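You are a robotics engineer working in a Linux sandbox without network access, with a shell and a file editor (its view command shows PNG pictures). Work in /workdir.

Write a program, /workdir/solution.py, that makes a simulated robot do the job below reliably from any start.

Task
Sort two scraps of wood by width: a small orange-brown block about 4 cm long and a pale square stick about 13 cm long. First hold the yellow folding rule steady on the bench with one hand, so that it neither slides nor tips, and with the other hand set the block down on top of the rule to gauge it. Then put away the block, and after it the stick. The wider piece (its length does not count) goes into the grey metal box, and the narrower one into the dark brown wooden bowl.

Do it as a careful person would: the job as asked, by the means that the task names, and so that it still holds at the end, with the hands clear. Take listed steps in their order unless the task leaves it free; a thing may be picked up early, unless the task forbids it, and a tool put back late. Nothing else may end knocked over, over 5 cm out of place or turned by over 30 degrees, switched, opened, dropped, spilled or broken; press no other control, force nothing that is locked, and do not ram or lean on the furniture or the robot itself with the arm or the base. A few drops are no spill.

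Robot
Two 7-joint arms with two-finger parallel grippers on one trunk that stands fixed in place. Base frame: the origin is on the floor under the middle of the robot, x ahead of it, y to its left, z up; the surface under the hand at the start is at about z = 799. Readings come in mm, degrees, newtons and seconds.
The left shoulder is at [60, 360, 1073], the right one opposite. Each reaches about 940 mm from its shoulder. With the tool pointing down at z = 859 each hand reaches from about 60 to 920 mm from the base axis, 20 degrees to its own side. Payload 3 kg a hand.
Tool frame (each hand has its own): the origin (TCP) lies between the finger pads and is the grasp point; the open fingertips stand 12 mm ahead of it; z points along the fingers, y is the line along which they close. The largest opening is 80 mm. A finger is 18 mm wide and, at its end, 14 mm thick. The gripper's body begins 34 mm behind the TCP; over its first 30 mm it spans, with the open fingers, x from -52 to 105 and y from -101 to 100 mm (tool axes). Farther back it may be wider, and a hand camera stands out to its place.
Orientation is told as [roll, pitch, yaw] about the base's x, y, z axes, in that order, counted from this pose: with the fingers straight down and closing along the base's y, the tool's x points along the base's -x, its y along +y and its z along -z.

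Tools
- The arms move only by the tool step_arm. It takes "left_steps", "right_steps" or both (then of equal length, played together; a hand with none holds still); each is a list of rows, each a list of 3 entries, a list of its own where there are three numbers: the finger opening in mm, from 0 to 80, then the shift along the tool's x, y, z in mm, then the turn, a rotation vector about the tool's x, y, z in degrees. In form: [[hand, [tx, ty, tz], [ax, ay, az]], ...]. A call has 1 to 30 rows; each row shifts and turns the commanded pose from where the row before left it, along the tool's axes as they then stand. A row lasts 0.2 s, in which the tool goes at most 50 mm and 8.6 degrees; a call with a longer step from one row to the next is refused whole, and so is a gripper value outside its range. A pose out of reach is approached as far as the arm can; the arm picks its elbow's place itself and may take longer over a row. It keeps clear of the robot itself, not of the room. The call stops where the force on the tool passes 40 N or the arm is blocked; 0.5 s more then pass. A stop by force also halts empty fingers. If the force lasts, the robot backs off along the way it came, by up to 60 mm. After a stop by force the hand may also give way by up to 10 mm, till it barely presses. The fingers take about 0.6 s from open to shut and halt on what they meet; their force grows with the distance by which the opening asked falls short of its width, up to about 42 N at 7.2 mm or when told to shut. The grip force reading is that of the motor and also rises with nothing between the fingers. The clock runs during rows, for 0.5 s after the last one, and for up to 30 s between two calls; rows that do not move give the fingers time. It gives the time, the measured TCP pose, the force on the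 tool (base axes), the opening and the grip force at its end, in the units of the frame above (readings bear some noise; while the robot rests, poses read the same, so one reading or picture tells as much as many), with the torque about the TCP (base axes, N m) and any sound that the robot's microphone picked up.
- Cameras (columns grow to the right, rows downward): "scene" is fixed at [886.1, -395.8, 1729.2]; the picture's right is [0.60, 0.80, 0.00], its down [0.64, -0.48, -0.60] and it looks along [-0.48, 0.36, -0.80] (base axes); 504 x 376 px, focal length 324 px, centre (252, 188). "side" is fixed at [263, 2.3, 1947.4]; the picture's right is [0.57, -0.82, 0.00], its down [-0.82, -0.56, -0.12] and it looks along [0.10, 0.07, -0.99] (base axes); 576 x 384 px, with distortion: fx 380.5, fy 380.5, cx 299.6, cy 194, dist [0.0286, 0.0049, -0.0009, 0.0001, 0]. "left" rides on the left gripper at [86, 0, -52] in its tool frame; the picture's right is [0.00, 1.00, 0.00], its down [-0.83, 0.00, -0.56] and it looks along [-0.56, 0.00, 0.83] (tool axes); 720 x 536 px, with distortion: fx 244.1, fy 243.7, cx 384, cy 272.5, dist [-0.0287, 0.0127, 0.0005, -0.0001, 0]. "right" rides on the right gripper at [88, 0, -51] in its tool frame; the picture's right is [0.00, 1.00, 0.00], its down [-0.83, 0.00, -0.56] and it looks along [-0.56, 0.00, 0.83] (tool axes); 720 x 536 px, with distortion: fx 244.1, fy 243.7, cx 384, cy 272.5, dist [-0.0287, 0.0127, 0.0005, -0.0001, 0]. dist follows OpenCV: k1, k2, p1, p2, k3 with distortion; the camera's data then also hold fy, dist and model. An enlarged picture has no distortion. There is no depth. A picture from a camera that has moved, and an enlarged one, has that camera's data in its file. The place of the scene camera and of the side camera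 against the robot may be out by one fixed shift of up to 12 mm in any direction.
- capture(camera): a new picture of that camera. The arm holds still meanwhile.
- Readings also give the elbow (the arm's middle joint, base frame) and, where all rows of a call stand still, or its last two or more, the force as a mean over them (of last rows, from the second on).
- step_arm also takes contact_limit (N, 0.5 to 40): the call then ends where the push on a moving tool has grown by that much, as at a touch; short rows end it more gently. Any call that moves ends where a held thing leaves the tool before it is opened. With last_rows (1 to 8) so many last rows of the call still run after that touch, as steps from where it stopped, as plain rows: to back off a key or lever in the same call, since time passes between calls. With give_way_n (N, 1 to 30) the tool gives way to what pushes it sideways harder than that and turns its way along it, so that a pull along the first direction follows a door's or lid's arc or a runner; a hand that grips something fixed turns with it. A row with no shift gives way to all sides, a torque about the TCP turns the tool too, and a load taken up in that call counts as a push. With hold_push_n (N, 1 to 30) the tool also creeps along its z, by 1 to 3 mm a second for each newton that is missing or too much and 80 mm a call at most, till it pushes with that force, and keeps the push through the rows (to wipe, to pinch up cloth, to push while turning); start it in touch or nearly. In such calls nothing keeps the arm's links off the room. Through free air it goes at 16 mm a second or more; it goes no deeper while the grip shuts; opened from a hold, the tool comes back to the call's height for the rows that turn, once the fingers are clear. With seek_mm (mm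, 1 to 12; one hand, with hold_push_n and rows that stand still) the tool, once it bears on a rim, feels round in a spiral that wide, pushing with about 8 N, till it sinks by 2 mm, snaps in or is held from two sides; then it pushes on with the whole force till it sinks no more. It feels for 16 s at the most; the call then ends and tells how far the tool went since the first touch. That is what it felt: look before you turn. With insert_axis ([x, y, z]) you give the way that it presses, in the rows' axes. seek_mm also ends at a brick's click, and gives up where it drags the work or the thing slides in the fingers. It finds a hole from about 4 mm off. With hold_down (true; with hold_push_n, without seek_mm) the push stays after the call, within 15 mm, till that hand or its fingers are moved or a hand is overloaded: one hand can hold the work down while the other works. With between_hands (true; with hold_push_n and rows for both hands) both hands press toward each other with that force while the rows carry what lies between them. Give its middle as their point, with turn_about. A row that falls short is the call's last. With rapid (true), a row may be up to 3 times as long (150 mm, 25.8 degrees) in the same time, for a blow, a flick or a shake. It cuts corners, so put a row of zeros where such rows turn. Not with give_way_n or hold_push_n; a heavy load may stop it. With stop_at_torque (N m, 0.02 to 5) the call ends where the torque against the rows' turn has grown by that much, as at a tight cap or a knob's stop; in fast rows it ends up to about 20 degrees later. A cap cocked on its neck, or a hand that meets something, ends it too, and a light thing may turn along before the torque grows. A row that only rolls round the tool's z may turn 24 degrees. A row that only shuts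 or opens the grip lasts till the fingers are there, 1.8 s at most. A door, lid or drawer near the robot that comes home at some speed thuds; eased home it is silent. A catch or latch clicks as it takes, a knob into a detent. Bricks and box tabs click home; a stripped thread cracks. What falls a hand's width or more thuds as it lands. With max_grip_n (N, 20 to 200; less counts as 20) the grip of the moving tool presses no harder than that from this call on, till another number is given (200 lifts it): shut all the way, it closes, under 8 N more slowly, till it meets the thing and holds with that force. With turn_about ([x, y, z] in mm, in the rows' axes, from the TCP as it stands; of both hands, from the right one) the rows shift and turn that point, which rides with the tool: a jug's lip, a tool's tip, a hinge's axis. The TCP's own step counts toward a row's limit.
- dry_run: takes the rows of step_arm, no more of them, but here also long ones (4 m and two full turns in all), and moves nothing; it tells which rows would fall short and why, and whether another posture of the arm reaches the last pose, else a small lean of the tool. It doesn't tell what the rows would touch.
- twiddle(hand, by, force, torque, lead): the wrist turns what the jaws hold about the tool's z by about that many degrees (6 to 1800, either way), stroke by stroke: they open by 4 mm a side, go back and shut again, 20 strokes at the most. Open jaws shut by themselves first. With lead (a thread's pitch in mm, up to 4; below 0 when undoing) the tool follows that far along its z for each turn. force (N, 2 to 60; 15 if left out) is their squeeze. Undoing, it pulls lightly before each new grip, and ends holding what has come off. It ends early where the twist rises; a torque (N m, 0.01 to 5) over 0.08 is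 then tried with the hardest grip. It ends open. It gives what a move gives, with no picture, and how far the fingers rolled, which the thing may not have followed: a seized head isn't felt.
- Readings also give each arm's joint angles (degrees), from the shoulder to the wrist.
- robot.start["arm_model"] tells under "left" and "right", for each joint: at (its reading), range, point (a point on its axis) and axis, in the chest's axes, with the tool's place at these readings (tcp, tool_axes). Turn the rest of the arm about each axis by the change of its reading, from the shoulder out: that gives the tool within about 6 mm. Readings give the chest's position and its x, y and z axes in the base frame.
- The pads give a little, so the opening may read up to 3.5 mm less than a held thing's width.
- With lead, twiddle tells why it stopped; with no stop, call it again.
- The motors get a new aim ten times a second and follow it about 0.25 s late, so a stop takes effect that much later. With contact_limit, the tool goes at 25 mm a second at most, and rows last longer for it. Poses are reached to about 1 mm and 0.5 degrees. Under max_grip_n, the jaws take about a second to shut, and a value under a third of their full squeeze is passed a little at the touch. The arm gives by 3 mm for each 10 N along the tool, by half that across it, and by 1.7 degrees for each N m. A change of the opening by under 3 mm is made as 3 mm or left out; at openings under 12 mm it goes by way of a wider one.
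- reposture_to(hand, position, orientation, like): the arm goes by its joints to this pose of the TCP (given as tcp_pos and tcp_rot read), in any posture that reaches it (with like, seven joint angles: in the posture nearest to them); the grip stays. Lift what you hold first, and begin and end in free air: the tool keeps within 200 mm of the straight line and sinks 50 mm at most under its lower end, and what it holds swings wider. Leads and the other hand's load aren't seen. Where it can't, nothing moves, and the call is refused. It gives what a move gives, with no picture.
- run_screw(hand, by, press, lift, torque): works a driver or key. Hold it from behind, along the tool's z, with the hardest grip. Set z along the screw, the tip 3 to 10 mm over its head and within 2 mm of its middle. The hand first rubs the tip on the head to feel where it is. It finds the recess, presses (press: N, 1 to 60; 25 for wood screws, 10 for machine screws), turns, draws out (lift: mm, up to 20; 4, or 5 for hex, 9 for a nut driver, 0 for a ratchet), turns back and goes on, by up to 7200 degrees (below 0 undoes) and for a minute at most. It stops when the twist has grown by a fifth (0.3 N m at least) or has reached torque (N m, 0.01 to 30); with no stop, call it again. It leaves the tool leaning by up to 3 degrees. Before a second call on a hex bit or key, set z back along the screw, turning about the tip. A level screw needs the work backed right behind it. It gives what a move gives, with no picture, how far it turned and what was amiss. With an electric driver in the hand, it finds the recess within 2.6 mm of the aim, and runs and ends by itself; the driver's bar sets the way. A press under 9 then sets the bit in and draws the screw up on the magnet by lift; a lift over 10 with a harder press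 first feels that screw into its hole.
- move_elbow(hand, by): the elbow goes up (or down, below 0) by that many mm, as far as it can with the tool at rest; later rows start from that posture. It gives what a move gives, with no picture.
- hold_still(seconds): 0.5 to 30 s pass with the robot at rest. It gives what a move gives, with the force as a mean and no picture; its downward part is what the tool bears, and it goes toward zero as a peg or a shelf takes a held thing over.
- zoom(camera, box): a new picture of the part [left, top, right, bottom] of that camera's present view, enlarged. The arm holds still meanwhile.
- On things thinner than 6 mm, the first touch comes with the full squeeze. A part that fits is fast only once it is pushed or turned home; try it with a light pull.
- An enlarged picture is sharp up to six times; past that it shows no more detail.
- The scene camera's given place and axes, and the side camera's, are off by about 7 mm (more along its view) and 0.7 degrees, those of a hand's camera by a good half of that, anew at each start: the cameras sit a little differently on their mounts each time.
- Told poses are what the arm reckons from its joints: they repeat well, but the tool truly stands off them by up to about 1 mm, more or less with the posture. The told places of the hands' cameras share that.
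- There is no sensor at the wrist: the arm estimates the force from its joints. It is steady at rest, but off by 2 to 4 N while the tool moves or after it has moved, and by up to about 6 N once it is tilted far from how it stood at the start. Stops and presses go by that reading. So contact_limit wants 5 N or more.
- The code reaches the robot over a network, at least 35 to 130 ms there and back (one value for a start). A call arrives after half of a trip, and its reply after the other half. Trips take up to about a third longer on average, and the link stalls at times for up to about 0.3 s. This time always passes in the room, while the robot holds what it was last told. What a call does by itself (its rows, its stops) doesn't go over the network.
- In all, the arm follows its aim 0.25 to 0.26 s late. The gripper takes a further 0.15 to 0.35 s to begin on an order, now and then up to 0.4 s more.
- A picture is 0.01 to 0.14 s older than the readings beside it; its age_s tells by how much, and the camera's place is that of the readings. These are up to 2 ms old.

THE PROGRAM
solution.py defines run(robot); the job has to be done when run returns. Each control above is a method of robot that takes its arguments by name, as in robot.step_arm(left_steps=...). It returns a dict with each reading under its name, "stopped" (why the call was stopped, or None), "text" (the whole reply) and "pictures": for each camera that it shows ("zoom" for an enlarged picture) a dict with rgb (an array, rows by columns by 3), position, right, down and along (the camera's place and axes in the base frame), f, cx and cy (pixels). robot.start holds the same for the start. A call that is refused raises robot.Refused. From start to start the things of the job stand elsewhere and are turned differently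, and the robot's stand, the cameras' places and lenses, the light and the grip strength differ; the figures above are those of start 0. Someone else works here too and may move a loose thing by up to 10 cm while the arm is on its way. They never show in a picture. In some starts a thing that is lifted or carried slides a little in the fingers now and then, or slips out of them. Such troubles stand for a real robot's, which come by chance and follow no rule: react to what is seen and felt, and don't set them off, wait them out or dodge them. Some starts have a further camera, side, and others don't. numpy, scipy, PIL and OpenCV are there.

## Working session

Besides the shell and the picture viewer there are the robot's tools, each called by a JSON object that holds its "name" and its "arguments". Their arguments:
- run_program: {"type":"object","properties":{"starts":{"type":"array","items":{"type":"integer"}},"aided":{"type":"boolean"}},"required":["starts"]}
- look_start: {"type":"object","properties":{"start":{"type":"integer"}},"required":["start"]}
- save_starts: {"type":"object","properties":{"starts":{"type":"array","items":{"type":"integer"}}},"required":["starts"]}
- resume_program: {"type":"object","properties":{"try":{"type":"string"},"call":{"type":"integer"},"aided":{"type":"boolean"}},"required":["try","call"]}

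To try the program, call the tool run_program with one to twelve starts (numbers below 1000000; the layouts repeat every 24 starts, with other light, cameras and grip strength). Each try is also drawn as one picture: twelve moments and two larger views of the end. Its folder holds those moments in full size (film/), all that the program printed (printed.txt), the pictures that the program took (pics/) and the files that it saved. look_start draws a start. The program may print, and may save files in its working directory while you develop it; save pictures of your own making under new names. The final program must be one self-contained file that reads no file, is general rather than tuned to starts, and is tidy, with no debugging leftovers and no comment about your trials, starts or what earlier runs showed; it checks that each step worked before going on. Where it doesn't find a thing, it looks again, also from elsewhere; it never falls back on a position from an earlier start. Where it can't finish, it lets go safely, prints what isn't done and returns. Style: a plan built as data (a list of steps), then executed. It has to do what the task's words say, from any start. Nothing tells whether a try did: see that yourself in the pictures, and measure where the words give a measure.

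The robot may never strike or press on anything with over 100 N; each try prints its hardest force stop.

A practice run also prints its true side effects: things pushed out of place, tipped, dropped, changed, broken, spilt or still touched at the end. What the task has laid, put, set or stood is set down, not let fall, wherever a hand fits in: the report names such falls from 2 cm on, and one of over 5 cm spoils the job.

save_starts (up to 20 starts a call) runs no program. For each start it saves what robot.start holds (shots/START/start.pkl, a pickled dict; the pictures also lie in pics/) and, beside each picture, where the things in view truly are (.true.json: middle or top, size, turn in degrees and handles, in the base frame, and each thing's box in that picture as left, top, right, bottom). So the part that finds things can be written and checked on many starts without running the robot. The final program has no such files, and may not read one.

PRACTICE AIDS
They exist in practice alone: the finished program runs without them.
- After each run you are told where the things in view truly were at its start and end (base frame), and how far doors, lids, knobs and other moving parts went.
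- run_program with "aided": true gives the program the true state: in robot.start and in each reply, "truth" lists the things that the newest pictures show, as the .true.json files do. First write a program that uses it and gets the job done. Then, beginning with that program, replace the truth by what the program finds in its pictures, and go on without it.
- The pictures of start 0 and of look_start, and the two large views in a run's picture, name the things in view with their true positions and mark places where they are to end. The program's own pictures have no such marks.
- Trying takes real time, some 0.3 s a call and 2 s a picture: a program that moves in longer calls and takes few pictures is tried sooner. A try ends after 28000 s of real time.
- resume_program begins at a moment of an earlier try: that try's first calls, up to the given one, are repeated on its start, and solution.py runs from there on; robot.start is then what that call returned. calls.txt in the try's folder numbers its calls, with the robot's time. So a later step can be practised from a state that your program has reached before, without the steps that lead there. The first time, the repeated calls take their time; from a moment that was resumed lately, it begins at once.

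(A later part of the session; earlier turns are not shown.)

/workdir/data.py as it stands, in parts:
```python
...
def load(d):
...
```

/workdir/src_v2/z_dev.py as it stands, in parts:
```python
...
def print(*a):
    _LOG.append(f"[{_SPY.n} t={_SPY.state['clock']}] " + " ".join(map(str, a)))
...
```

{"name": "run_program", "arguments": {"starts": [63,60,67,62,59,64,65], "aided": true}}

```text
start 63: the program ran to its end; ended at 191 s after 144 calls; force stops 0; side effects: none; picture: runs/026_start63/film.png
truly, at the start (base frame, mm): folding rule middle [493.0, -6.0, 819.0], turned 150.0 degrees; wood offcut middle [677.0, 88.0, 814.0], turned 164.0 degrees; offcut tray middle [449.0, 227.0, 832.0], turned 75.0 degrees; ash pen blank middle [631.0, -396.0, 812.0], turned 84.0 degrees; walnut bowl middle [492.0, -445.0, 833.0], turned 0.0 degrees; meter power button middle [747.0, -332.0, 825.0], slid to -0.0 (shut 0.0, open 2.0); moisture meter middle [788.0, -328.0, 813.0], turned 5.0 degrees; oak bowl middle [821.0, -461.0, 831.0], turned -85.0 degrees; paint brush middle [667.0, -595.0, 809.0], turned -83.0 degrees; wax tin lid middle [746.0, -628.0, 834.0], turned -85.0 degrees; skew scraper middle [738.0, 325.0, 820.0], turned 93.0 degrees; tailstock lock lever middle [952.0, 47.0, 1032.0], turned to -0.0 degrees (shut 0.0, open 80.0); wax tin middle [746.0, -628.0, 819.0], turned -85.0 degrees; felt buffer middle [850.0, -177.0, 826.0], turned -85.0 degrees; oil bottle cap middle [960.0, -222.0, 956.0], turned -85.0 degrees; dovetail scraper middle [806.0, 292.0, 820.0], turned 96.0 degrees
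truly, at the end (base frame, mm): folding rule middle [493.0, -7.0, 819.0], turned 150.0 degrees; wood offcut middle [450.0, 226.0, 818.0], turned 165.0 degrees; offcut tray middle [449.0, 227.0, 832.0], turned 75.0 degrees; ash pen blank middle [491.0, -444.0, 844.0], turned 165.0 degrees; walnut bowl middle [492.0, -445.0, 833.0], turned 0.0 degrees; paint brush middle [667.0, -595.0, 809.0], turned -83.0 degrees; meter power button middle [747.0, -332.0, 825.0], slid to -0.0 (shut 0.0, open 2.0); skew scraper middle [738.0, 325.0, 820.0], turned 93.0 degrees
truly, parts that move: meter power button slides from 0 (shut) to 2 (open) mm: -0 at the start, -0 to -0 on the way, -0 at the end; tailstock lock lever turns from 0 (shut) to 80 (open) degrees: -0 at the start, -0 to -0 on the way, -0 at the end; tailstock slides from 0 (shut) to 380 (open) mm: 0 at the start, 0 to 0 on the way, 0 at the end; tailstock quill slides from 0 (shut) to 75 (open) mm: 0 at the start, 0 to 0 on the way, 0 at the end

start 60: the program ran to its end; ended at 180 s after 144 calls; force stops 1, the hardest at 73 N; side effects: none; picture: runs/026_start60/film.png
truly, at the start (base frame, mm): folding rule middle [374.0, -17.0, 810.0], turned -51.0 degrees; wood offcut middle [571.0, -16.0, 805.0], turned 73.0 degrees; offcut tray middle [441.0, 408.0, 823.0], turned -38.0 degrees; ash pen blank middle [572.0, -181.0, 803.0], turned -8.0 degrees; walnut bowl middle [377.0, -385.0, 824.0], turned 15.0 degrees; meter power button middle [631.0, -436.0, 816.0], slid to -0.0 (shut 0.0, open 2.0); moisture meter middle [672.0, -441.0, 804.0], turned -7.0 degrees; oil bottle cap middle [861.0, -372.0, 946.0], turned -97.0 degrees; felt buffer middle [763.0, -305.0, 817.0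], turned -97.0 degrees; oak bowl middle [677.0, -577.0, 822.0], turned -97.0 degrees; finishing oil bottle middle [861.0, -372.0, 872.0], turned -97.0 degrees; oil cup middle [812.0, -452.0, 816.0], turned -97.0 degrees; tailstock lock lever middle [909.0, -107.0, 1022.0], turned to -0.0 degrees (shut 0.0, open 80.0); skew scraper middle [755.0, 209.0, 810.0], turned 81.0 degrees
truly, at the end (base frame, mm): folding rule middle [374.0, -17.0, 810.0], turned -51.0 degrees; wood offcut middle [443.0, 408.0, 809.0], turned 143.0 degrees; offcut tray middle [442.0, 408.0, 823.0], turned -38.0 degrees; ash pen blank middle [377.0, -384.0, 835.0], turned -13.0 degrees; walnut bowl middle [377.0, -385.0, 824.0], turned 15.0 degrees; meter power button middle [631.0, -436.0, 816.0], slid to -0.0 (shut 0.0, open 2.0); moisture meter middle [672.0, -441.0, 804.0], turned -7.0 degrees; paint brush middle [499.0, -677.0, 800.0], turned -95.0 degrees; oak bowl middle [677.0, -577.0, 822.0], turned -97.0 degrees; wax tin lid middle [569.0, -726.0, 825.0], turned -97.0 degrees; wax tin middle [569.0, -726.0, 810.0], turned -97.0 degrees
truly, parts that move: meter power button slides from 0 (shut) to 2 (open) mm: -0 at the start, -0 to -0 on the way, -0 at the end; tailstock lock lever turns from 0 (shut) to 80 (open) degrees: -0 at the start, -0 to -0 on the way, -0 at the end; banjo lock lever turns from 0 (shut) to 70 (open) degrees: -0 at the start, -0 to -0 on the way, -0 at the end

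start 67: the program ran to its end; ended at 170 s after 134 calls; force stops 0; side effects: none; picture: runs/026_start67/film.png
truly, at the start (base frame, mm): folding rule middle [449.0, -63.0, 825.0], turned 173.0 degrees; wood offcut middle [721.0, -42.0, 820.0], turned 141.0 degrees; offcut tray middle [473.0, 481.0, 838.0], turned -84.0 degrees; ash pen blank middle [704.0, -168.0, 818.0], turned -168.0 degrees; walnut bowl middle [404.0, -500.0, 839.0], turned -16.0 degrees; meter power button middle [716.0, -418.0, 831.0], slid to -0.0 (shut 0.0, open 2.0); moisture meter middle [758.0, -419.0, 819.0], turned -1.0 degrees; oak bowl middle [776.0, -555.0, 837.0], turned -91.0 degrees; oil bottle cap middle [940.0, -333.0, 961.0], turned -91.0 degrees; felt buffer middle [836.0, -276.0, 832.0], turned -91.0 degrees; paint brush middle [608.0, -671.0, 815.0], turned -89.0 degrees
truly, at the end (base frame, mm): folding rule middle [450.0, -64.0, 825.0], turned 174.0 degrees; wood offcut middle [473.0, 479.0, 824.0], turned -174.0 degrees; offcut tray middle [473.0, 481.0, 838.0], turned -84.0 degrees; ash pen blank middle [404.0, -500.0, 850.0], turned -178.0 degrees; walnut bowl middle [404.0, -500.0, 839.0], turned -16.0 degrees; meter power button middle [716.0, -418.0, 831.0], slid to -0.0 (shut 0.0, open 2.0); paint brush middle [608.0, -671.0, 815.0], turned -89.0 degrees; moisture meter middle [758.0, -419.0, 819.0], turned -1.0 degrees
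truly, parts that move: meter power button slides from 0 (shut) to 2 (open) mm: -0 at the start, -0 to -0 on the way, -0 at the end; tailstock lock lever turns from 0 (shut) to 80 (open) degrees: -0 at the start, -0 to -0 on the way, -0 at the end; banjo lock lever turns from 0 (shut) to 70 (open) degrees: -0 at the start, -0 to -0 on the way, -0 at the end; tailstock slides from 0 (shut) to 380 (open) mm: 0 at the start, 0 to 0 on the way, 0 at the end; tailstock quill slides from 0 (shut) to 75 (open) mm: 0 at the start, 0 to 0 on the way, 0 at the end; tailstock handwheel turns from 0 (shut) to 9000 (open) degrees: 0 at the start, 0 to 0 on the way, 0 at the end

start 62: the program ran to its end; ended at 195 s after 140 calls; force stops 0; side effects: none; picture: runs/026_start62/film.png
truly, at the start (base frame, mm): folding rule middle [376.0, 246.0, 814.0], turned -167.0 degrees; wood offcut middle [547.0, 89.0, 809.0], turned -132.0 degrees; offcut tray middle [526.0, 437.0, 827.0], turned -97.0 degrees; ash pen blank middle [607.0, -185.0, 807.0], turned -3.0 degrees; walnut bowl middle [403.0, -313.0, 828.0], turned 126.0 degrees; tailstock lock lever middle [919.0, 5.0, 1026.0], turned to -0.0 degrees (shut 0.0, open 80.0); felt buffer middle [804.0, -212.0, 821.0], turned -88.0 degrees; meter power button middle [691.0, -360.0, 819.0], slid to -0.0 (shut 0.0, open 2.0); skew scraper middle [722.0, 296.0, 814.0], turned 90.0 degrees; oil bottle cap middle [910.0, -264.0, 950.0], turned -88.0 degrees; pencil middle [822.0, 29.0, 800.0], turned 88.0 degrees; moisture meter middle [732.0, -359.0, 808.0], turned 2.0 degrees; banjo lock lever middle [863.0, 471.0, 936.0], turned to -0.0 degrees (shut 0.0, open 70.0); finishing oil bottle middle [910.0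, -264.0, 876.0], turned -88.0 degrees; dovetail scraper middle [788.0, 259.0, 814.0], turned 93.0 degrees
truly, at the end (base frame, mm): folding rule middle [376.0, 247.0, 814.0], turned -167.0 degrees; wood offcut middle [526.0, 436.0, 813.0], turned 173.0 degrees; offcut tray middle [526.0, 437.0, 827.0], turned -97.0 degrees; ash pen blank middle [402.0, -313.0, 838.0], turned -1.0 degrees; walnut bowl middle [402.0, -313.0, 828.0], turned 126.0 degrees; paint brush middle [595.0, -618.0, 803.0], turned -86.0 degrees; meter power button middle [691.0, -360.0, 819.0], slid to -0.0 (shut 0.0, open 2.0); moisture meter middle [732.0, -359.0, 808.0], turned 2.0 degrees; wax tin lid middle [671.0, -656.0, 828.0], turned -88.0 degrees; oak bowl middle [757.0, -493.0, 825.0], turned -88.0 degrees; skew scraper middle [722.0, 296.0, 814.0], turned 90.0 degrees; wax tin middle [671.0, -656.0, 814.0], turned -88.0 degrees
truly, parts that move: tailstock lock lever turns from 0 (shut) to 80 (open) degrees: -0 at the start, -0 to -0 on the way, -0 at the end; meter power button slides from 0 (shut) to 2 (open) mm: -0 at the start, -0 to -0 on the way, -0 at the end; banjo lock lever turns from 0 (shut) to 70 (open) degrees: -0 at the start, -0 to -0 on the way, -0 at the end; main switch turns from 0 (shut) to 90 (open) degrees: 90 at the start, 90 to 90 on the way, 90 at the end; tool rest stem slides from 0 (shut) to 35 (open) mm: -0 at the start, -0 to -0 on the way, -0 at the end; speed dial turns from 0 (shut) to 270 (open) degrees: 60 at the start, 60 to 60 on the way, 60 at the end; cherry faceplate screw turns from 0 (shut) to 180 (open) degrees: 0 at the start, 0 to 0 on the way, 0 at the end

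start 59: the program ran to its end; ended at 190 s after 140 calls; force stops 0; side effects: none; picture: runs/026_start59/film.png
truly, at the start (base frame, mm): folding rule middle [415.0, -153.0, 825.0], turned 57.0 degrees; wood offcut middle [600.0, -109.0, 820.0], turned 65.0 degrees; offcut tray middle [429.0, 158.0, 838.0], turned -83.0 degrees; ash pen blank middle [568.0, -398.0, 818.0], turned -122.0 degrees; walnut bowl middle [418.0, -375.0, 839.0], turned 94.0 degrees; meter power button middle [674.0, -441.0, 831.0], slid to -0.0 (shut 0.0, open 2.0); moisture meter middle [715.0, -442.0, 819.0], turned -2.0 degrees; oak bowl middle [731.0, -578.0, 837.0], turned -92.0 degrees; felt buffer middle [795.0, -300.0, 832.0], turned -92.0 degrees; oil bottle cap middle [898.0, -358.0, 962.0], turned -92.0 degrees; paint brush middle [563.0, -693.0, 815.0], turned -90.0 degrees
truly, at the end (base frame, mm): folding rule middle [417.0, -154.0, 825.0], turned 57.0 degrees; wood offcut middle [430.0, 159.0, 824.0], turned 99.0 degrees; offcut tray middle [429.0, 158.0, 838.0], turned -83.0 degrees; ash pen blank middle [418.0, -375.0, 850.0], turned -132.0 degrees; walnut bowl middle [418.0, -375.0, 839.0], turned 94.0 degrees; meter power button middle [674.0, -441.0, 831.0], slid to -0.0 (shut 0.0, open 2.0); moisture meter middle [715.0, -442.0, 819.0], turned -2.0 degrees; paint brush middle [563.0, -693.0, 815.0], turned -90.0 degrees; oak bowl middle [731.0, -578.0, 837.0], turned -92.0 degrees
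truly, parts that move: meter power button slides from 0 (shut) to 2 (open) mm: -0 at the start, -0 to -0 on the way, -0 at the end; tailstock lock lever turns from 0 (shut) to 80 (open) degrees: -0 at the start, -0 to -0 on the way, -0 at the end; banjo lock lever turns from 0 (shut) to 70 (open) degrees: -0 at the start, -0 to -0 on the way, -0 at the end

start 64: the program ran to its end; ended at 168 s after 141 calls; force stops 0; side effects: none; picture: runs/026_start64/film.png
truly, at the start (base frame, mm): folding rule middle [477.0, 23.0, 812.0], turned 162.0 degrees; wood offcut middle [585.0, 257.0, 807.0], turned 140.0 degrees; offcut tray middle [444.0, 315.0, 825.0], turned 81.0 degrees; ash pen blank middle [697.0, -151.0, 805.0], turned 95.0 degrees; walnut bowl middle [460.0, -281.0, 826.0], turned 134.0 degrees; meter power button middle [748.0, -283.0, 818.0], slid to -0.0 (shut 0.0, open 2.0); skew scraper middle [746.0, 375.0, 813.0], turned 92.0 degrees; moisture meter middle [789.0, -279.0, 806.0], turned 5.0 degrees; dovetail scraper middle [814.0, 340.0, 812.0], turned 95.0 degrees; tailstock lock lever middle [958.0, 93.0, 1024.0], turned to -0.0 degrees (shut 0.0, open 80.0); pencil middle [859.0, 112.0, 799.0], turned 91.0 degrees
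truly, at the end (base frame, mm): folding rule middle [477.0, 22.0, 812.0], turned 162.0 degrees; wood offcut middle [480.0, 375.0, 811.0], turned 171.0 degrees; offcut tray middle [481.0, 375.0, 825.0], turned 81.0 degrees; ash pen blank middle [459.0, -282.0, 836.0], turned 70.0 degrees; walnut bowl middle [460.0, -282.0, 826.0], turned 135.0 degrees; paint brush middle [665.0, -545.0, 802.0], turned -83.0 degrees; skew scraper middle [746.0, 375.0, 813.0], turned 92.0 degrees; wax tin lid middle [743.0, -579.0, 827.0], turned -85.0 degrees; meter power button middle [748.0, -283.0, 818.0], slid to -0.0 (shut 0.0, open 2.0)
truly, parts that move: meter power button slides from 0 (shut) to 2 (open) mm: -0 at the start, -0 to -0 on the way, -0 at the end; tailstock lock lever turns from 0 (shut) to 80 (open) degrees: -0 at the start, -0 to -0 on the way, -0 at the end; banjo lock lever turns from 0 (shut) to 70 (open) degrees: -0 at the start, -0 to -0 on the way, -0 at the end; cherry faceplate screw turns from 0 (shut) to 180 (open) degrees: 0 at the start, 0 to 0 on the way, 0 at the end

start 65: the program ran to its end; ended at 176 s after 136 calls; force stops 1, the hardest at 40 N; side effects: none; picture: runs/026_start65/film.png
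truly, at the start (base frame, mm): folding rule middle [460.0, 32.0, 811.0], turned 145.0 degrees; wood offcut middle [622.0, 114.0, 806.0], turned 133.0 degrees; offcut tray middle [484.0, 394.0, 824.0], turned 145.0 degrees; ash pen blank middle [602.0, -140.0, 804.0], turned 156.0 degrees; walnut bowl middle [483.0, -488.0, 825.0], turned 92.0 degrees; tailstock lock lever middle [912.0, 114.0, 1024.0], turned to -0.0 degrees (shut 0.0, open 80.0); skew scraper middle [693.0, 389.0, 812.0], turned 94.0 degrees; meter power button middle [714.0, -268.0, 817.0], slid to -0.0 (shut 0.0, open 2.0); dovetail scraper middle [762.0, 357.0, 812.0], turned 97.0 degrees; pencil middle [813.0, 130.0, 798.0], turned 92.0 degrees; moisture meter middle [755.0, -263.0, 805.0], turned 6.0 degrees; tailstock quill middle [1000.0, 169.0, 1172.0], slid to 0.0 (shut 0.0, open 75.0); tailstock middle [1010.0, 142.0, 1049.0], slid to 0.0 (shut 0.0, open 380.0); oak bowl middle [790.0, -395.0, 823.0], turned -84.0 degrees; paint brush middle [639.0, -533.0, 801.0], turned -82.0 degrees; tailstock handwheel middle [1012.0, 58.0, 1175.0], turned to 0.0 degrees (shut 0.0, open 9000.0)
truly, at the end (base frame, mm): folding rule middle [460.0, 34.0, 811.0], turned 144.0 degrees; wood offcut middle [486.0, 393.0, 810.0], turned 145.0 degrees; offcut tray middle [484.0, 394.0, 824.0], turned 145.0 degrees; ash pen blank middle [482.0, -488.0, 836.0], turned 163.0 degrees; walnut bowl middle [483.0, -488.0, 825.0], turned 93.0 degrees; paint brush middle [639.0, -533.0, 801.0], turned -82.0 degrees; skew scraper middle [693.0, 389.0, 812.0], turned 94.0 degrees; wax tin lid middle [718.0, -564.0, 826.0], turned -84.0 degrees; wax tin middle [718.0, -564.0, 811.0], turned -84.0 degrees; meter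 power button middle [714.0, -268.0, 817.0], slid to -0.0 (shut 0.0, open 2.0); dovetail scraper middle [762.0, 357.0, 812.0], turned 97.0 degrees
truly, parts that move: tailstock lock lever turns from 0 (shut) to 80 (open) degrees: -0 at the start, -0 to -0 on the way, -0 at the end; meter power button slides from 0 (shut) to 2 (open) mm: -0 at the start, -0 to -0 on the way, -0 at the end; tailstock quill slides from 0 (shut) to 75 (open) mm: 0 at the start, 0 to 0 on the way, 0 at the end; tailstock slides from 0 (shut) to 380 (open) mm: 0 at the start, 0 to 0 on the way, 0 at the end; tailstock handwheel turns from 0 (shut) to 9000 (open) degrees: 0 at the start, 0 to 0 on the way, 0 at the end; banjo lock lever turns from 0 (shut) to 70 (open) degrees: -0 at the start, -0 to -0 on the way, -0 at the end
```

```bash
cd /workdir && python sm.py 'runs/026*' | grep -v stances; for s in 60 65; do echo == $s; grep -v -E "follow|stances|grasps|search|find" runs/026_start$s/dev.txt | cut -c1-220; done
```

```text
026_start59 bench 808.4(237) 807.7(576) 808 ev 0.90 1.75 1.29 1.16 1.09 140 t=189.5 DONE dryfail 0
      [42 t=66.8]   follow stick True err [2.5 2.9] yaw -0.1 top 0.1 q 1.33 seen 0.69
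      [42 t=66.8]   follow bowl True err [-6.4 -4.4] yaw 0.0 top 0.1 q 1.17 seen 0.69
      [114 t=158.3]   grasps 7 (23.1, [592.1, -357.8, 825.1, 0.0, 0.0, 58.2], 15.0)
026_start60 bench 793.0(563) 792.5(669) 793 ev 1.12 1.87 1.12 0.82 1.02 144 t=179.9 DONE dryfail 4
      [96 t=130.2]    stop stopped in row 13 (left hand): the force on the tool passed its limit at 73 N (the readings are from after the stop); the commanded pose is now the measured one
      [96 t=130.2]    text stops so far: 1, the hardest at 73 N
      [97 t=131.3]    text stops so far: 1, the hardest at 73 N
      [98 t=132.6]    text stops so far: 1, the hardest at 73 N
      [99 t=134.4]    text stops so far: 1, the hardest at 73 N
      [102 t=137.5]    text stops so far: 1, the hardest at 73 N
      [105 t=139.2]    text stops so far: 1, the hardest at 73 N
      [108 t=142.1]    text stops so far: 1, the hardest at 73 N
      [112 t=145.2]    text stops so far: 1, the hardest at 73 N
      [115 t=146.6]    text stops so far: 1, the hardest at 73 N
      [116 t=147.6]    text stops so far: 1, the hardest at 73 N
      [117 t=149.2]    text stops so far: 1, the hardest at 73 N
      [118 t=151.5]    text stops so far: 1, the hardest at 73 N
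      [120 t=152.6]    text stops so far: 1, the hardest at 73 N
      [121 t=153.6]    text stops so far: 1, the hardest at 73 N
      [122 t=156.1]    text stops so far: 1, the hardest at 73 N
      [123 t=157.1]    text stops so far: 1, the hardest at 73 N
      [124 t=158]    text stops so far: 1, the hardest at 73 N
      [125 t=159.4]    text stops so far: 1, the hardest at 73 N
      [126 t=161]    text stops so far: 1, the hardest at 73 N
      [129 t=164.4]    text stops so far: 1, the hardest at 73 N
      [132 t=165.6]    text stops so far: 1, the hardest at 73 N
      [134 t=168.3]    text stops so far: 1, the hardest at 73 N
      [135 t=171.8]    text stops so far: 1, the hardest at 73 N
      [136 t=172.9]    text stops so far: 1, the hardest at 73 N
      [137 t=174.3]    text stops so far: 1, the hardest at 73 N
      [138 t=176]    text stops so far: 1, the hardest at 73 N
      [141 t=177.9]    text stops so far: 1, the hardest at 73 N
      [144 t=179.9]    text stops so far: 1, the hardest at 73 N
026_start62 bench 796.6(382) 796.3(617) 797 ev 0.67 2.13 1.36 1.10 1.12 140 t=194.5 DONE dryfail 2
      [17 t=29.6]   follow stick True err [ 4.5 -3.5] yaw 0.1 top -0.5 q 1.38 seen 0.54
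      slides block@34/56.1s [-0. -0.  5.] tilt1 block@78/118.3s [ 2. -1.  1.] tilt1 block@86/135.3s [-2.  2.  0.] tilt0 stick@124/178.3s [-0.  0.  2.] tilt0
026_start63 bench 802.5(462) 802.5(629) 802 ev 1.16 1.36 0.84 1.31 1.15 144 t=191.2 DONE dryfail 0
      [37 t=57.9]   follow box True err [-3.  -7.8] yaw 0.7 top 0.5 q 1.20 seen 0.50
      [112 t=153.7]   grasps 7 (23.2, [636.5, -349.3, 819.5, 0.0, 0.0, -96.4], 15.0)
      slides block@80/110.8s [1. 0. 3.] tilt1 stick@128/174.9s [0. 0. 4.] tilt5
026_start64 bench 795.7(575) 795.4(320) 795 ev 0.99 1.65 0.95 1.20 1.29 141 t=168.0 DONE dryfail 0
      [16 t=25.6]    MOVED box [444, 315, 825] 81.0 -> [481, 375, 825] 81.0 tilt 0 [584.9, 257.3, 890.7] [419.9, -430.4, 1090]
      [17 t=25.6]   grasps 16 (15.5, [585.4, 257.7, 819.9, 0.0, 0.0, -39.8], 11.7)
      slides block@48/65.9s [ 1. -1.  3.] tilt0 stick@125/150.7s [1. 0. 3.] tilt0
026_start65 bench 794.9(360) 794.5(463) 794 ev 1.09 1.66 0.97 1.20 1.02 136 t=175.5 DONE dryfail 0
      [90 t=125.7]    stop stopped in row 14 (left hand): the force on the tool passed its limit at 40 N (the readings are from after the stop); the commanded pose is now the measured one
      [90 t=125.7]    text stops so far: 1, the hardest at 40 N
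      [91 t=126.8]    text stops so far: 1, the hardest at 40 N
      [92 t=128.2]    text stops so far: 1, the hardest at 40 N
      [93 t=129.9]    text stops so far: 1, the hardest at 40 N
      [96 t=132.6]    text stops so far: 1, the hardest at 40 N
      [99 t=134.5]    text stops so far: 1, the hardest at 40 N
      [102 t=137.7]    text stops so far: 1, the hardest at 40 N
      [106 t=141.7]    text stops so far: 1, the hardest at 40 N
      [109 t=143.3]    text stops so far: 1, the hardest at 40 N
      [110 t=144.3]    text stops so far: 1, the hardest at 40 N
      [111 t=145.8]    text stops so far: 1, the hardest at 40 N
      [112 t=148.2]    text stops so far: 1, the hardest at 40 N
      [114 t=149.2]    text stops so far: 1, the hardest at 40 N
      [115 t=151.8]    text stops so far: 1, the hardest at 40 N
      [116 t=153.2]    text stops so far: 1, the hardest at 40 N
      [117 t=154.7]    text stops so far: 1, the hardest at 40 N
      [120 t=158.8]    text stops so far: 1, the hardest at 40 N
      [123 t=160]    text stops so far: 1, the hardest at 40 N
      [124 t=160.9]    text stops so far: 1, the hardest at 40 N
      [126 t=163.6]    text stops so far: 1, the hardest at 40 N
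      [127 t=167.3]    text stops so far: 1, the hardest at 40 N
      [128 t=168.4]    text stops so far: 1, the hardest at 40 N
      [129 t=169.7]    text stops so far: 1, the hardest at 40 N
      [130 t=171.5]    text stops so far: 1, the hardest at 40 N
      [133 t=173.4]    text stops so far: 1, the hardest at 40 N
      [136 t=175.5]    text stops so far: 1, the hardest at 40 N
026_start67 bench 808.4(475) 807.1(775) 808 ev 1.10 1.38 1.13 0.76 0.70 134 t=169.6 DONE dryfail 0
== 60
[9 t=7.1]   cal [ 2.5  2.3 -1.5  0.3  0.   0.2] 793.0 563 [793.0, 827.0]
[9 t=7.1]   cal [ 3.8 -2.6 -2.3 -0.7  0.3 -0. ] 792.5 669 [793.0, 827.0]
[13 t=24.3]   confirm rule True err [ 1.7 -0.2] yaw -0.1 top -0.3 q 1.42 seen 0.50
[13 t=24.3]   confirm block True err [ 0.3 -0.5] yaw 0.2 top -0.3 q 1.42 seen 1.00
[13 t=24.3]   confirm stick True err [-0.6 -1.4] yaw -0.1 top -0.3 q 1.12 seen 1.00
[17 t=29.1]   confirm block True err [ 0.2 -0.5] yaw -0.6 top -0.3 q 1.47 seen 1.00
[17 t=29.1]   confirm stick True err [-1.2 -1.5] yaw -1.1 top -0.3 q 1.24 seen 0.76
[23 t=35.6]   confirm block True err [ 0.2 -0.8] yaw -0.5 top -0.3 q 1.46 seen 1.00
[26 t=40.8]   took block [-0.   0.2  0.1  0.3  0.2  0.1] 27.4
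[27 t=42.3] OK pick_up left block {'block': ([571.0, -16.0, 825.0], 73.0, 0)}
[28 t=42.3]    text left hand would fall short: row 22, 23, 24, 25, 26 (row 22: the arm would meet the other arm; short by 20.0 mm and 3.0 degrees; another posture of the arm reaches the last pose)
[29 t=42.3]    text left hand would fall short: row 22, 23, 24, 25, 26 (row 22: the arm would meet the other arm; short by 19.0 mm and 2.0 degrees; another posture of the arm reaches the last pose)
[36 t=56.1]   confirm rule True err [0.8 1.1] yaw 0.2 top -0.3 q 1.20 seen 1.00
[37 t=56.1]    text left hand would fall short: row 18, 19, 20, 21, 22 (row 18: the arm would meet the other arm; short by 24.0 mm and 3.0 degrees; another posture of the arm reaches the last pose)
[38 t=56.1]    text left hand would fall short: row 18, 19, 20, 21, 22 (row 18: the arm would meet the other arm; short by 21.0 mm and 3.0 degrees; another posture of the arm reaches the last pose)
[44 t=63.5]   confirm rule True err [1.5 0.7] yaw 0.1 top -0.3 q 1.10 seen 1.00
[50 t=72.0]   took rule [-0.7  1.   0.9  0.   0.   0.2] 17.1
[51 t=73.6]   hold_down [433.4 -89.5 817.4   0.  -14.8 129.4] [-4.1, -0.3, 8.0] [374.0, -17.0, 810.0]
[51 t=73.6] OK hold_rule right {'rule': ([374.0, -17.0, 810.0], -51.0, 0)}
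[54 t=75.8]   confirm rule True err [ 0.1 -0.1] yaw 0.4 top -0.3 q 1.20 seen 0.61
[57 t=80.6]    stop stopped in row 7 (left hand): touch
[58 t=81.7]   lower True [-0.2  0.1  0.2 -0.3  0.   0.1]
[62 t=86.7]   confirm block True err [0.1 0.3] yaw -0.1 top -0.3 q 1.47 seen 1.00
[62 t=86.7] OK set_on_rule left block {'rule': ([374.0, -17.0, 810.0], -51.0, 0), 'block': ([323.0, 45.0, 839.0], 129.0, 0)}
[66 t=87.9]   confirm rule True err [0.4 0.6] yaw 0.0 top -0.3 q 1.04 seen 1.00
[66 t=87.9]   confirm block True err [ 0.4 -0.1] yaw 0.1 top -0.3 q 1.44 seen 1.00
[72 t=94.0]   confirm block True err [0.4 0.3] yaw -0.0 top -0.3 q 1.40 seen 1.00
[78 t=102.6]   took block [ 0.6  0.3 -0.7 -0.1  0.4  0. ] 28.1
[79 t=104.2] OK pick_up left block {'block': ([323.0, 45.0, 860.0], 129.0, 1)}
[90 t=120.6]   confirm box True err [-1.4 -0.1] yaw -0.4 top -0.3 q 1.33 seen 0.68
[94 t=122.9]   confirm box True err [-1.6  0.1] yaw -0.4 top -0.3 q 1.30 seen 0.68
[96 t=130.2]    stop stopped in row 13 (left hand): the force on the tool passed its limit at 73 N (the readings are from after the stop); the commanded pose is now the measured one
[96 t=130.2]    text stops so far: 1, the hardest at 73 N
[97 t=131.3]    text stops so far: 1, the hardest at 73 N
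[97 t=131.3]   lower True [ 0.1  0.1  0.4  0.1 -0.1 -0.3]
[98 t=132.6]    text stops so far: 1, the hardest at 73 N
[99 t=134.4]    text stops so far: 1, the hardest at 73 N
[102 t=137.5]    text stops so far: 1, the hardest at 73 N
[103 t=137.5]   confirm box True err [0.8 1.1] yaw -0.2 top -0.3 q 1.31 seen 1.00
[103 t=137.5]   lies_in block True 220
[103 t=137.5] OK put_in left block box {'block': ([443.0, 408.0, 809.0], 143.0, 0), 'box': ([442.0, 408.0, 823.0], -38.0, 0)}
[105 t=139.2]    text stops so far: 1, the hardest at 73 N
[108 t=142.1]    text stops so far: 1, the hardest at 73 N
[109 t=142.1]   confirm rule True err [1.3 0.3] yaw 0.6 top -0.3 q 1.13 seen 0.63
[109 t=142.1]   confirm stick True err [-0.2 -0.9] yaw -0.2 top -0.3 q 1.15 seen 1.00
[112 t=145.2]    text stops so far: 1, the hardest at 73 N
[113 t=145.2]   confirm stick True err [-0.3 -0.9] yaw -0.2 top -0.3 q 1.29 seen 1.00
[115 t=146.6]    text stops so far: 1, the hardest at 73 N
[116 t=147.6]    text stops so far: 1, the hardest at 73 N
[117 t=149.2]    text stops so far: 1, the hardest at 73 N
[118 t=151.5]    text stops so far: 1, the hardest at 73 N
[119 t=151.5]   confirm stick True err [-0.6 -1.1] yaw -0.3 top -0.3 q 1.26 seen 1.00
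[120 t=152.6]    text stops so far: 1, the hardest at 73 N
[121 t=153.6]    text stops so far: 1, the hardest at 73 N
[122 t=156.1]    text stops so far: 1, the hardest at 73 N
[123 t=157.1]    text stops so far: 1, the hardest at 73 N
[124 t=158.0]    text stops so far: 1, the hardest at 73 N
[125 t=159.4]    text stops so far: 1, the hardest at 73 N
[125 t=159.4]   took stick [ 0.2 -0.1  0.5  0.  -0.1 -0.1] 19.4
[126 t=161.0]    text stops so far: 1, the hardest at 73 N
[126 t=161.0] OK pick_up right stick {'stick': ([572.0, -181.0, 823.0], -8.0, 0)}
[129 t=164.4]    text stops so far: 1, the hardest at 73 N
[130 t=164.4]   confirm bowl True err [-0.3  0.8] yaw 0.0 top -0.3 q 1.29 seen 0.78
[132 t=165.6]    text stops so far: 1, the hardest at 73 N
[133 t=165.6]   confirm bowl True err [-0.4  0.7] yaw 0.0 top -0.3 q 1.28 seen 0.78
[134 t=168.3]    text stops so far: 1, the hardest at 73 N
[135 t=171.8]    stop stopped in row 15 (right hand): touch
[135 t=171.8]    text stops so far: 1, the hardest at 73 N
[136 t=172.9]    text stops so far: 1, the hardest at 73 N
[136 t=172.9]   lower True [ 0.7  0.2 -1.5  0.1  0.1  0.3]
[137 t=174.3]    text stops so far: 1, the hardest at 73 N
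[138 t=176.0]    text stops so far: 1, the hardest at 73 N
[141 t=177.9]    text stops so far: 1, the hardest at 73 N
[142 t=177.9]   confirm bowl True err [-1.1  0.6] yaw 0.0 top -0.3 q 1.32 seen 1.00
[142 t=177.9]   lies_in stick True 485
[142 t=177.9] OK put_in right stick bowl {'stick': ([377.0, -384.0, 835.0], -13.0, 0), 'bowl': ([377.0, -385.0, 824.0], 15.0, 0)}
[144 t=179.9]    text stops so far: 1, the hardest at 73 N
[144 t=179.9] Done: the block was gauged on the rule and both pieces are put away.
[144 t=179.9] cpu 20
== 65
[9 t=6.6]   cal [ 1.4  0.6 -1.7 -0.2 -0.1  0.2] 794.9 360 [794.0, 828.0]
[9 t=6.6]   cal [ 0.2  0.4 -2.6  0.7 -0.1  0.1] 794.5 463 [794.0, 828.0]
[13 t=24.2]   confirm rule True err [ 3.1 -1. ] yaw -0.3 top 0.7 q 1.34 seen 0.68
[13 t=24.2]   confirm block True err [ 0.8 -0.1] yaw -0.1 top 0.7 q 1.31 seen 1.00
[13 t=24.2]   confirm stick True err [ 0.3 -0.7] yaw 0.7 top 0.7 q 0.95 seen 0.93
[17 t=27.4]   confirm rule True err [ 3.7 -0.8] yaw -0.1 top 0.7 q 1.32 seen 0.47
[17 t=27.4]   confirm block True err [ 1.2 -0.1] yaw 0.0 top 0.7 q 1.46 seen 1.00
[17 t=27.4]   confirm stick True err [-0.  -2.8] yaw 2.8 top 0.7 q 1.10 seen 0.48
[22 t=33.3]   confirm block True err [ 1.9 -0.1] yaw -0.1 top 0.7 q 1.43 seen 1.00
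[28 t=41.4]   took block [-0.4  0.4  0.1  0.2  0.2 -0.1] 27.4
[29 t=42.9] OK pick_up left block {'block': ([622.0, 113.0, 826.0], 133.0, 0)}
[36 t=55.4]   confirm rule True err [ 1.1 -0.4] yaw -0.6 top 0.7 q 1.19 seen 1.00
[36 t=55.4]   confirm stick False err [-0.  -2.8] yaw 2.8 top 0.7 q 1.16 seen 0.43
[36 t=55.4]   confirm box True err [ 2.9 -2.6] yaw -0.0 top 0.7 q 1.42 seen 0.52
[42 t=62.4]   confirm rule True err [ 0.8 -0.9] yaw -0.5 top 0.7 q 1.15 seen 1.00
[46 t=68.8]   took rule [ 1.2  0.6  0.3 -0.1  0.   0.1] 17.0
[47 t=70.4]   hold_down [ 5.384e+02 -2.180e+01  8.190e+02 -1.000e-01 -1.500e+01  1.445e+02] [0.2, -0.3, 4.7] [461.0, 33.0, 811.0]
[47 t=70.4] OK hold_rule right {'rule': ([461.0, 33.0, 811.0], 144.0, 0)}
[50 t=72.6]   confirm rule True err [0.  0.1] yaw 0.5 top 0.7 q 0.85 seen 0.61
[54 t=78.8]    stop stopped in row 8 (left hand): touch
[55 t=79.8]   lower True [-0.6  0.2 -0.2 -0.1  0.2 -0.3]
[59 t=85.0]   confirm block True err [-0.5 -0.3] yaw 0.4 top 0.7 q 1.43 seen 1.00
[59 t=85.0] OK set_on_rule left block {'rule': ([461.0, 34.0, 811.0], 144.0, 0), 'block': ([397.0, 80.0, 840.0], 144.0, 0)}
[63 t=86.2]   confirm rule True err [-0.6 -0.8] yaw 0.9 top -0.3 q 0.90 seen 1.00
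[63 t=86.2]   confirm block True err [-0.6 -0.1] yaw 0.1 top -0.3 q 1.46 seen 1.00
[69 t=92.2]   confirm block True err [-1.3 -0.2] yaw 0.0 top 0.7 q 1.42 seen 1.00
[72 t=97.9]   took block [-1.2  0.4  0.6  0.   0.   0. ] 27.4
[73 t=99.5] OK pick_up left block {'block': ([398.0, 79.0, 860.0], 144.0, 0)}
[84 t=116.2]   confirm box True err [-0.4  0.3] yaw 0.1 top 0.7 q 1.41 seen 0.66
[88 t=118.5]   confirm box True err [-0.2  0.2] yaw 0.1 top 0.7 q 1.39 seen 0.68
[90 t=125.7]    stop stopped in row 14 (left hand): the force on the tool passed its limit at 40 N (the readings are from after the stop); the commanded pose is now the measured one
[90 t=125.7]    text stops so far: 1, the hardest at 40 N
[91 t=126.8]    text stops so far: 1, the hardest at 40 N
[91 t=126.8]   lower True [ 0.4  0.1 -0.8  0.  -0.1 -0.2]
[92 t=128.2]    text stops so far: 1, the hardest at 40 N
[93 t=129.9]    text stops so far: 1, the hardest at 40 N
[96 t=132.6]    text stops so far: 1, the hardest at 40 N
[97 t=132.6]   confirm box True err [2.5 1.7] yaw 0.3 top 0.7 q 1.32 seen 1.00
[97 t=132.6]   lies_in block True 220
[97 t=132.6] OK put_in left block box {'block': ([486.0, 393.0, 810.0], 145.0, 0), 'box': ([484.0, 394.0, 824.0], 145.0, 0)}
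[99 t=134.5]    text stops so far: 1, the hardest at 40 N
[102 t=137.7]    text stops so far: 1, the hardest at 40 N
[103 t=137.7]   confirm rule True err [-2. -0.] yaw 0.4 top 0.7 q 1.21 seen 1.00
[103 t=137.7]   confirm stick True err [-0.5  0.7] yaw 0.3 top 0.7 q 1.26 seen 1.00
[106 t=141.7]    text stops so far: 1, the hardest at 40 N
[107 t=141.7]   confirm rule False err [-2. -0.] yaw 0.4 top 0.7 q 1.36 seen 0.32
[107 t=141.7]   confirm stick True err [-0.4  0.2] yaw 0.4 top 0.7 q 1.12 seen 1.00
[109 t=143.3]    text stops so far: 1, the hardest at 40 N
[110 t=144.3]    text stops so far: 1, the hardest at 40 N
[111 t=145.8]    text stops so far: 1, the hardest at 40 N
[112 t=148.2]    text stops so far: 1, the hardest at 40 N
[113 t=148.2]   confirm stick True err [-0.2  0.1] yaw 0.3 top 0.7 q 0.98 seen 1.00
[114 t=149.2]    text stops so far: 1, the hardest at 40 N
[115 t=151.8]    text stops so far: 1, the hardest at 40 N
[116 t=153.2]    text stops so far: 1, the hardest at 40 N
[116 t=153.2]   took stick [-0.2  0.1  0.2 -0.3  0.1 -0.3] 19.4
[117 t=154.7]    text stops so far: 1, the hardest at 40 N
[117 t=154.7] OK pick_up right stick {'stick': ([602.0, -140.0, 824.0], 157.0, 1)}
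[120 t=158.8]    text stops so far: 1, the hardest at 40 N
[121 t=158.8]   confirm bowl True err [-0.3  0.1] yaw 0.0 top 0.7 q 1.26 seen 0.78
[123 t=160.0]    text stops so far: 1, the hardest at 40 N
[124 t=160.9]    text stops so far: 1, the hardest at 40 N
[125 t=160.9]   confirm bowl True err [-0.7  0.1] yaw 0.0 top 0.7 q 1.27 seen 0.78
[126 t=163.6]    text stops so far: 1, the hardest at 40 N
[127 t=167.3]    stop stopped in row 16 (right hand): touch
[127 t=167.3]    text stops so far: 1, the hardest at 40 N
[128 t=168.4]    text stops so far: 1, the hardest at 40 N
[128 t=168.4]   lower True [ 0.3 -0.4 -1.6  0.2  0.  -0.2]
[129 t=169.7]    text stops so far: 1, the hardest at 40 N
[130 t=171.5]    text stops so far: 1, the hardest at 40 N
[133 t=173.4]    text stops so far: 1, the hardest at 40 N
[134 t=173.4]   confirm bowl True err [-1.4  0.1] yaw 0.0 top 0.7 q 1.26 seen 1.00
[134 t=173.4]   lies_in stick True 462
[134 t=173.4] OK put_in right stick bowl {'stick': ([482.0, -488.0, 836.0], 163.0, 1), 'bowl': ([483.0, -488.0, 825.0], 93.0, 0)}
[136 t=175.5]    text stops so far: 1, the hardest at 40 N
[136 t=175.5] Done: the block was gauged on the rule and both pieces are put away.
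[136 t=175.5] cpu 22
```

```bash
cd /workdir && cat > bx.py <<'E'
import pickle,sys,glob,numpy as np
from scipy.spatial.transform import Rotation as Rot
rows=[]
for d in sorted(sum((glob.glob(a) for a in sys.argv[1:]),[])):
    try: L=pickle.load(open(d+'/log.pkl','rb'))
    except Exception: continue
    for k,e in enumerate(L):
        T=e['truth']; st=e['state']
        if e['call']=='hold_still' and 'box' in T and 'block' in T and 20<st['left_width']<45 and st['left_finger_force']>10:
            b=T['box']; p=np.array(st['left_tcp_pos']); 
            if np.linalg.norm(p[:2]-b['centre'][:2])<60 and p[2]<b['foot_top_z'][1]:
                a=np.radians(b['yaw']); R=np.array([[np.cos(a),np.sin(a)],[-np.sin(a),np.cos(a)]])
                rel=(st['left_tcp_rot'][2]-b['yaw']+45)%180-45
                rows.append((round(rel/45),d[5:],round(rel,1),(R@(p[:2]-b['centre'][:2])).round(1).tolist(),'tcp-rim',round(p[2]-b['foot_top_z'][1],1),'blockfoot',T['block']['foot_top_z'][0]-b['foot_top_z'][0],'F',L[k-1]['state']['left_contact_force'],(L[k-1]['stopped'] or '')[40:75]))
for r in sorted(rows): print(*r[1:])
E
python bx.py 'runs/*'
```

```text
009_start12 0.0 [-0.1, 0.3] tcp-rim -32.1 blockfoot 4.0 F [-1.3, 0.9, 1.7]  on the tool changed by as much as 
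009_start17 0.2 [-0.0, 0.9] tcp-rim -33.4 blockfoot 4.0 F [1.3, 1.3, 1.3]  on the tool changed by as much as 
009_start18 0.0 [-0.5, 0.7] tcp-rim -32.9 blockfoot 4.0 F [-0.1, -0.3, -0.4]  on the tool changed by as much as 
009_start25 0.0 [0.5, -0.7] tcp-rim -32.8 blockfoot 4.0 F [1.4, 0.3, 1.9]  on the tool changed by as much as 
009_start27 0.0 [-0.5, 0.4] tcp-rim -32.4 blockfoot 4.0 F [0.2, 0.5, 1.0]  on the tool changed by as much as 
016_start30 -0.5 [-1.7, 1.2] tcp-rim -26.9 blockfoot 4.0 F [-0.2, -0.5, 1.5] on the tool changed by as much as w
016_start34 -0.5 [0.1, -1.3] tcp-rim -32.1 blockfoot 5.0 F [-0.2, -0.7, 1.7]  on the tool changed by as much as 
022_start240003 -0.1 [-0.7, 1.3] tcp-rim -28.4 blockfoot 4.0 F [0.1, -0.5, 0.2] on the tool changed by as much as w
022_start240013 -0.6 [2.5, 0.1] tcp-rim -24.1 blockfoot 4.0 F [0.8, -0.8, 0.6] on the tool changed by as much as w
022_start2402 0.3 [-2.4, 0.6] tcp-rim -32.9 blockfoot 4.0 F [-0.6, 0.7, 0.9]  on the tool changed by as much as 
022_start2406 -0.2 [-2.5, -0.5] tcp-rim -32.4 blockfoot 4.0 F [-1.0, 0.3, 0.3]  on the tool changed by as much as 
023_start36 0.2 [0.3, 0.3] tcp-rim -33.7 blockfoot 7.0 F [0.2, 1.8, -0.2]  on the tool changed by as much as 
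024_start37 -0.6 [1.1, -0.1] tcp-rim -33.9 blockfoot 6.0 F [-1.2, -0.6, 0.4]  on the tool changed by as much as 
024_start42 0.0 [-0.9, -0.6] tcp-rim -33.2 blockfoot 4.0 F [-0.3, 0.6, 0.9]  on the tool changed by as much as 
026_start60 -0.7 [0.8, -0.4] tcp-rim -33.9 blockfoot 8.0 F [-0.8, -0.1, 1.7]  on the tool passed its limit at 73
026_start65 -0.1 [-0.2, -0.0] tcp-rim -34.1 blockfoot 6.0 F [-1.0, -1.2, -1.7]  on the tool passed its limit at 40
005_start15 90.6 [-0.2, 0.4] tcp-rim -31.9 blockfoot 4.0 F [0.9, 0.6, 1.4]  on the tool changed by as much as 
008_start15 90.1 [0.1, 2.0] tcp-rim -32.9 blockfoot 4.0 F [0.8, 1.3, 1.7]  on the tool changed by as much as 
009_start16 90.0 [1.2, 1.0] tcp-rim -32.9 blockfoot 4.0 F [-0.9, 1.4, 1.7]  on the tool changed by as much as 
009_start19 90.3 [1.4, 1.0] tcp-rim -32.4 blockfoot 4.0 F [-0.7, 1.3, 0.6]  on the tool changed by as much as 
009_start24 90.3 [-0.6, -0.2] tcp-rim -32.9 blockfoot 4.0 F [-1.0, -1.1, 2.6]  on the tool changed by as much as 
009_start26 89.7 [0.7, -0.0] tcp-rim -33.1 blockfoot 4.0 F [0.3, -0.7, 1.6]  on the tool changed by as much as 
010_start14 90.0 [0.3, -1.2] tcp-rim -33.2 blockfoot 4.0 F [-1.1, -0.9, 0.1]  on the tool changed by as much as 
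015_start28 89.8 [0.2, 0.3] tcp-rim -27.9 blockfoot 4.0 F [1.2, 1.1, -1.0]  on the tool changed by as much as 
016_start29 90.1 [-0.2, 2.2] tcp-rim -33.8 blockfoot 4.0 F [-0.1, 0.2, 0.7]  on the tool changed by as much as 
016_start32 89.5 [-0.4, 1.4] tcp-rim -29.7 blockfoot 4.0 F [-0.8, -0.1, 2.7] on the tool changed by as much as w
016_start33 89.0 [-0.6, -4.7] tcp-rim -32.4 blockfoot 4.0 F [-0.3, -0.8, 2.5]  on the tool changed by as much as 
021_start2433 89.5 [-0.8, -1.6] tcp-rim -32.4 blockfoot 4.0 F [1.4, -1.4, -0.8]  on the tool changed by as much as 
022_start2400 90.1 [-0.1, 0.2] tcp-rim -29.3 blockfoot 4.0 F [1.0, -0.5, 1.2] on the tool changed by as much as w
022_start240016 90.0 [0.7, 1.3] tcp-rim -31.1 blockfoot 4.0 F [0.9, 0.0, -0.1]  on the tool changed by as much as 
022_start2428 89.7 [-0.6, 0.1] tcp-rim -33.9 blockfoot 4.0 F [0.9, 0.9, -0.9]  on the tool changed by as much as 
022_start2443 90.3 [0.9, 1.1] tcp-rim -28.8 blockfoot 4.0 F [0.1, 1.6, -1.5] on the tool changed by as much as w
022_start481 89.9 [0.0, -1.4] tcp-rim -24.8 blockfoot 4.0 F [-1.3, -0.6, 0.2] on the tool changed by as much as w
024_start38 90.2 [-0.4, -0.1] tcp-rim -37.2 blockfoot 4.0 F [-0.2, 0.5, 0.0]  on the tool changed by as much as 
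024_start39 90.0 [-0.3, -0.7] tcp-rim -28.7 blockfoot 4.0 F [0.6, 0.6, 1.9] on the tool changed by as much as w
026_start62 90.2 [1.7, -1.1] tcp-rim -37.1 blockfoot 4.0 F [-0.1, -0.1, 0.2]  on the tool changed by as much as 
026_start63 89.9 [-0.2, -0.5] tcp-rim -32.7 blockfoot 4.0 F [1.5, -0.3, 1.6]  on the tool changed by as much as 
026_start64 89.9 [0.4, 0.7] tcp-rim -36.8 blockfoot 4.0 F [1.3, -1.0, 2.6]  on the tool changed by as much as 
026_start67 90.4 [1.3, 0.3] tcp-rim -37.0 blockfoot 4.0 F [-0.3, 0.5, 0.5]  on the tool changed by as much as 
```

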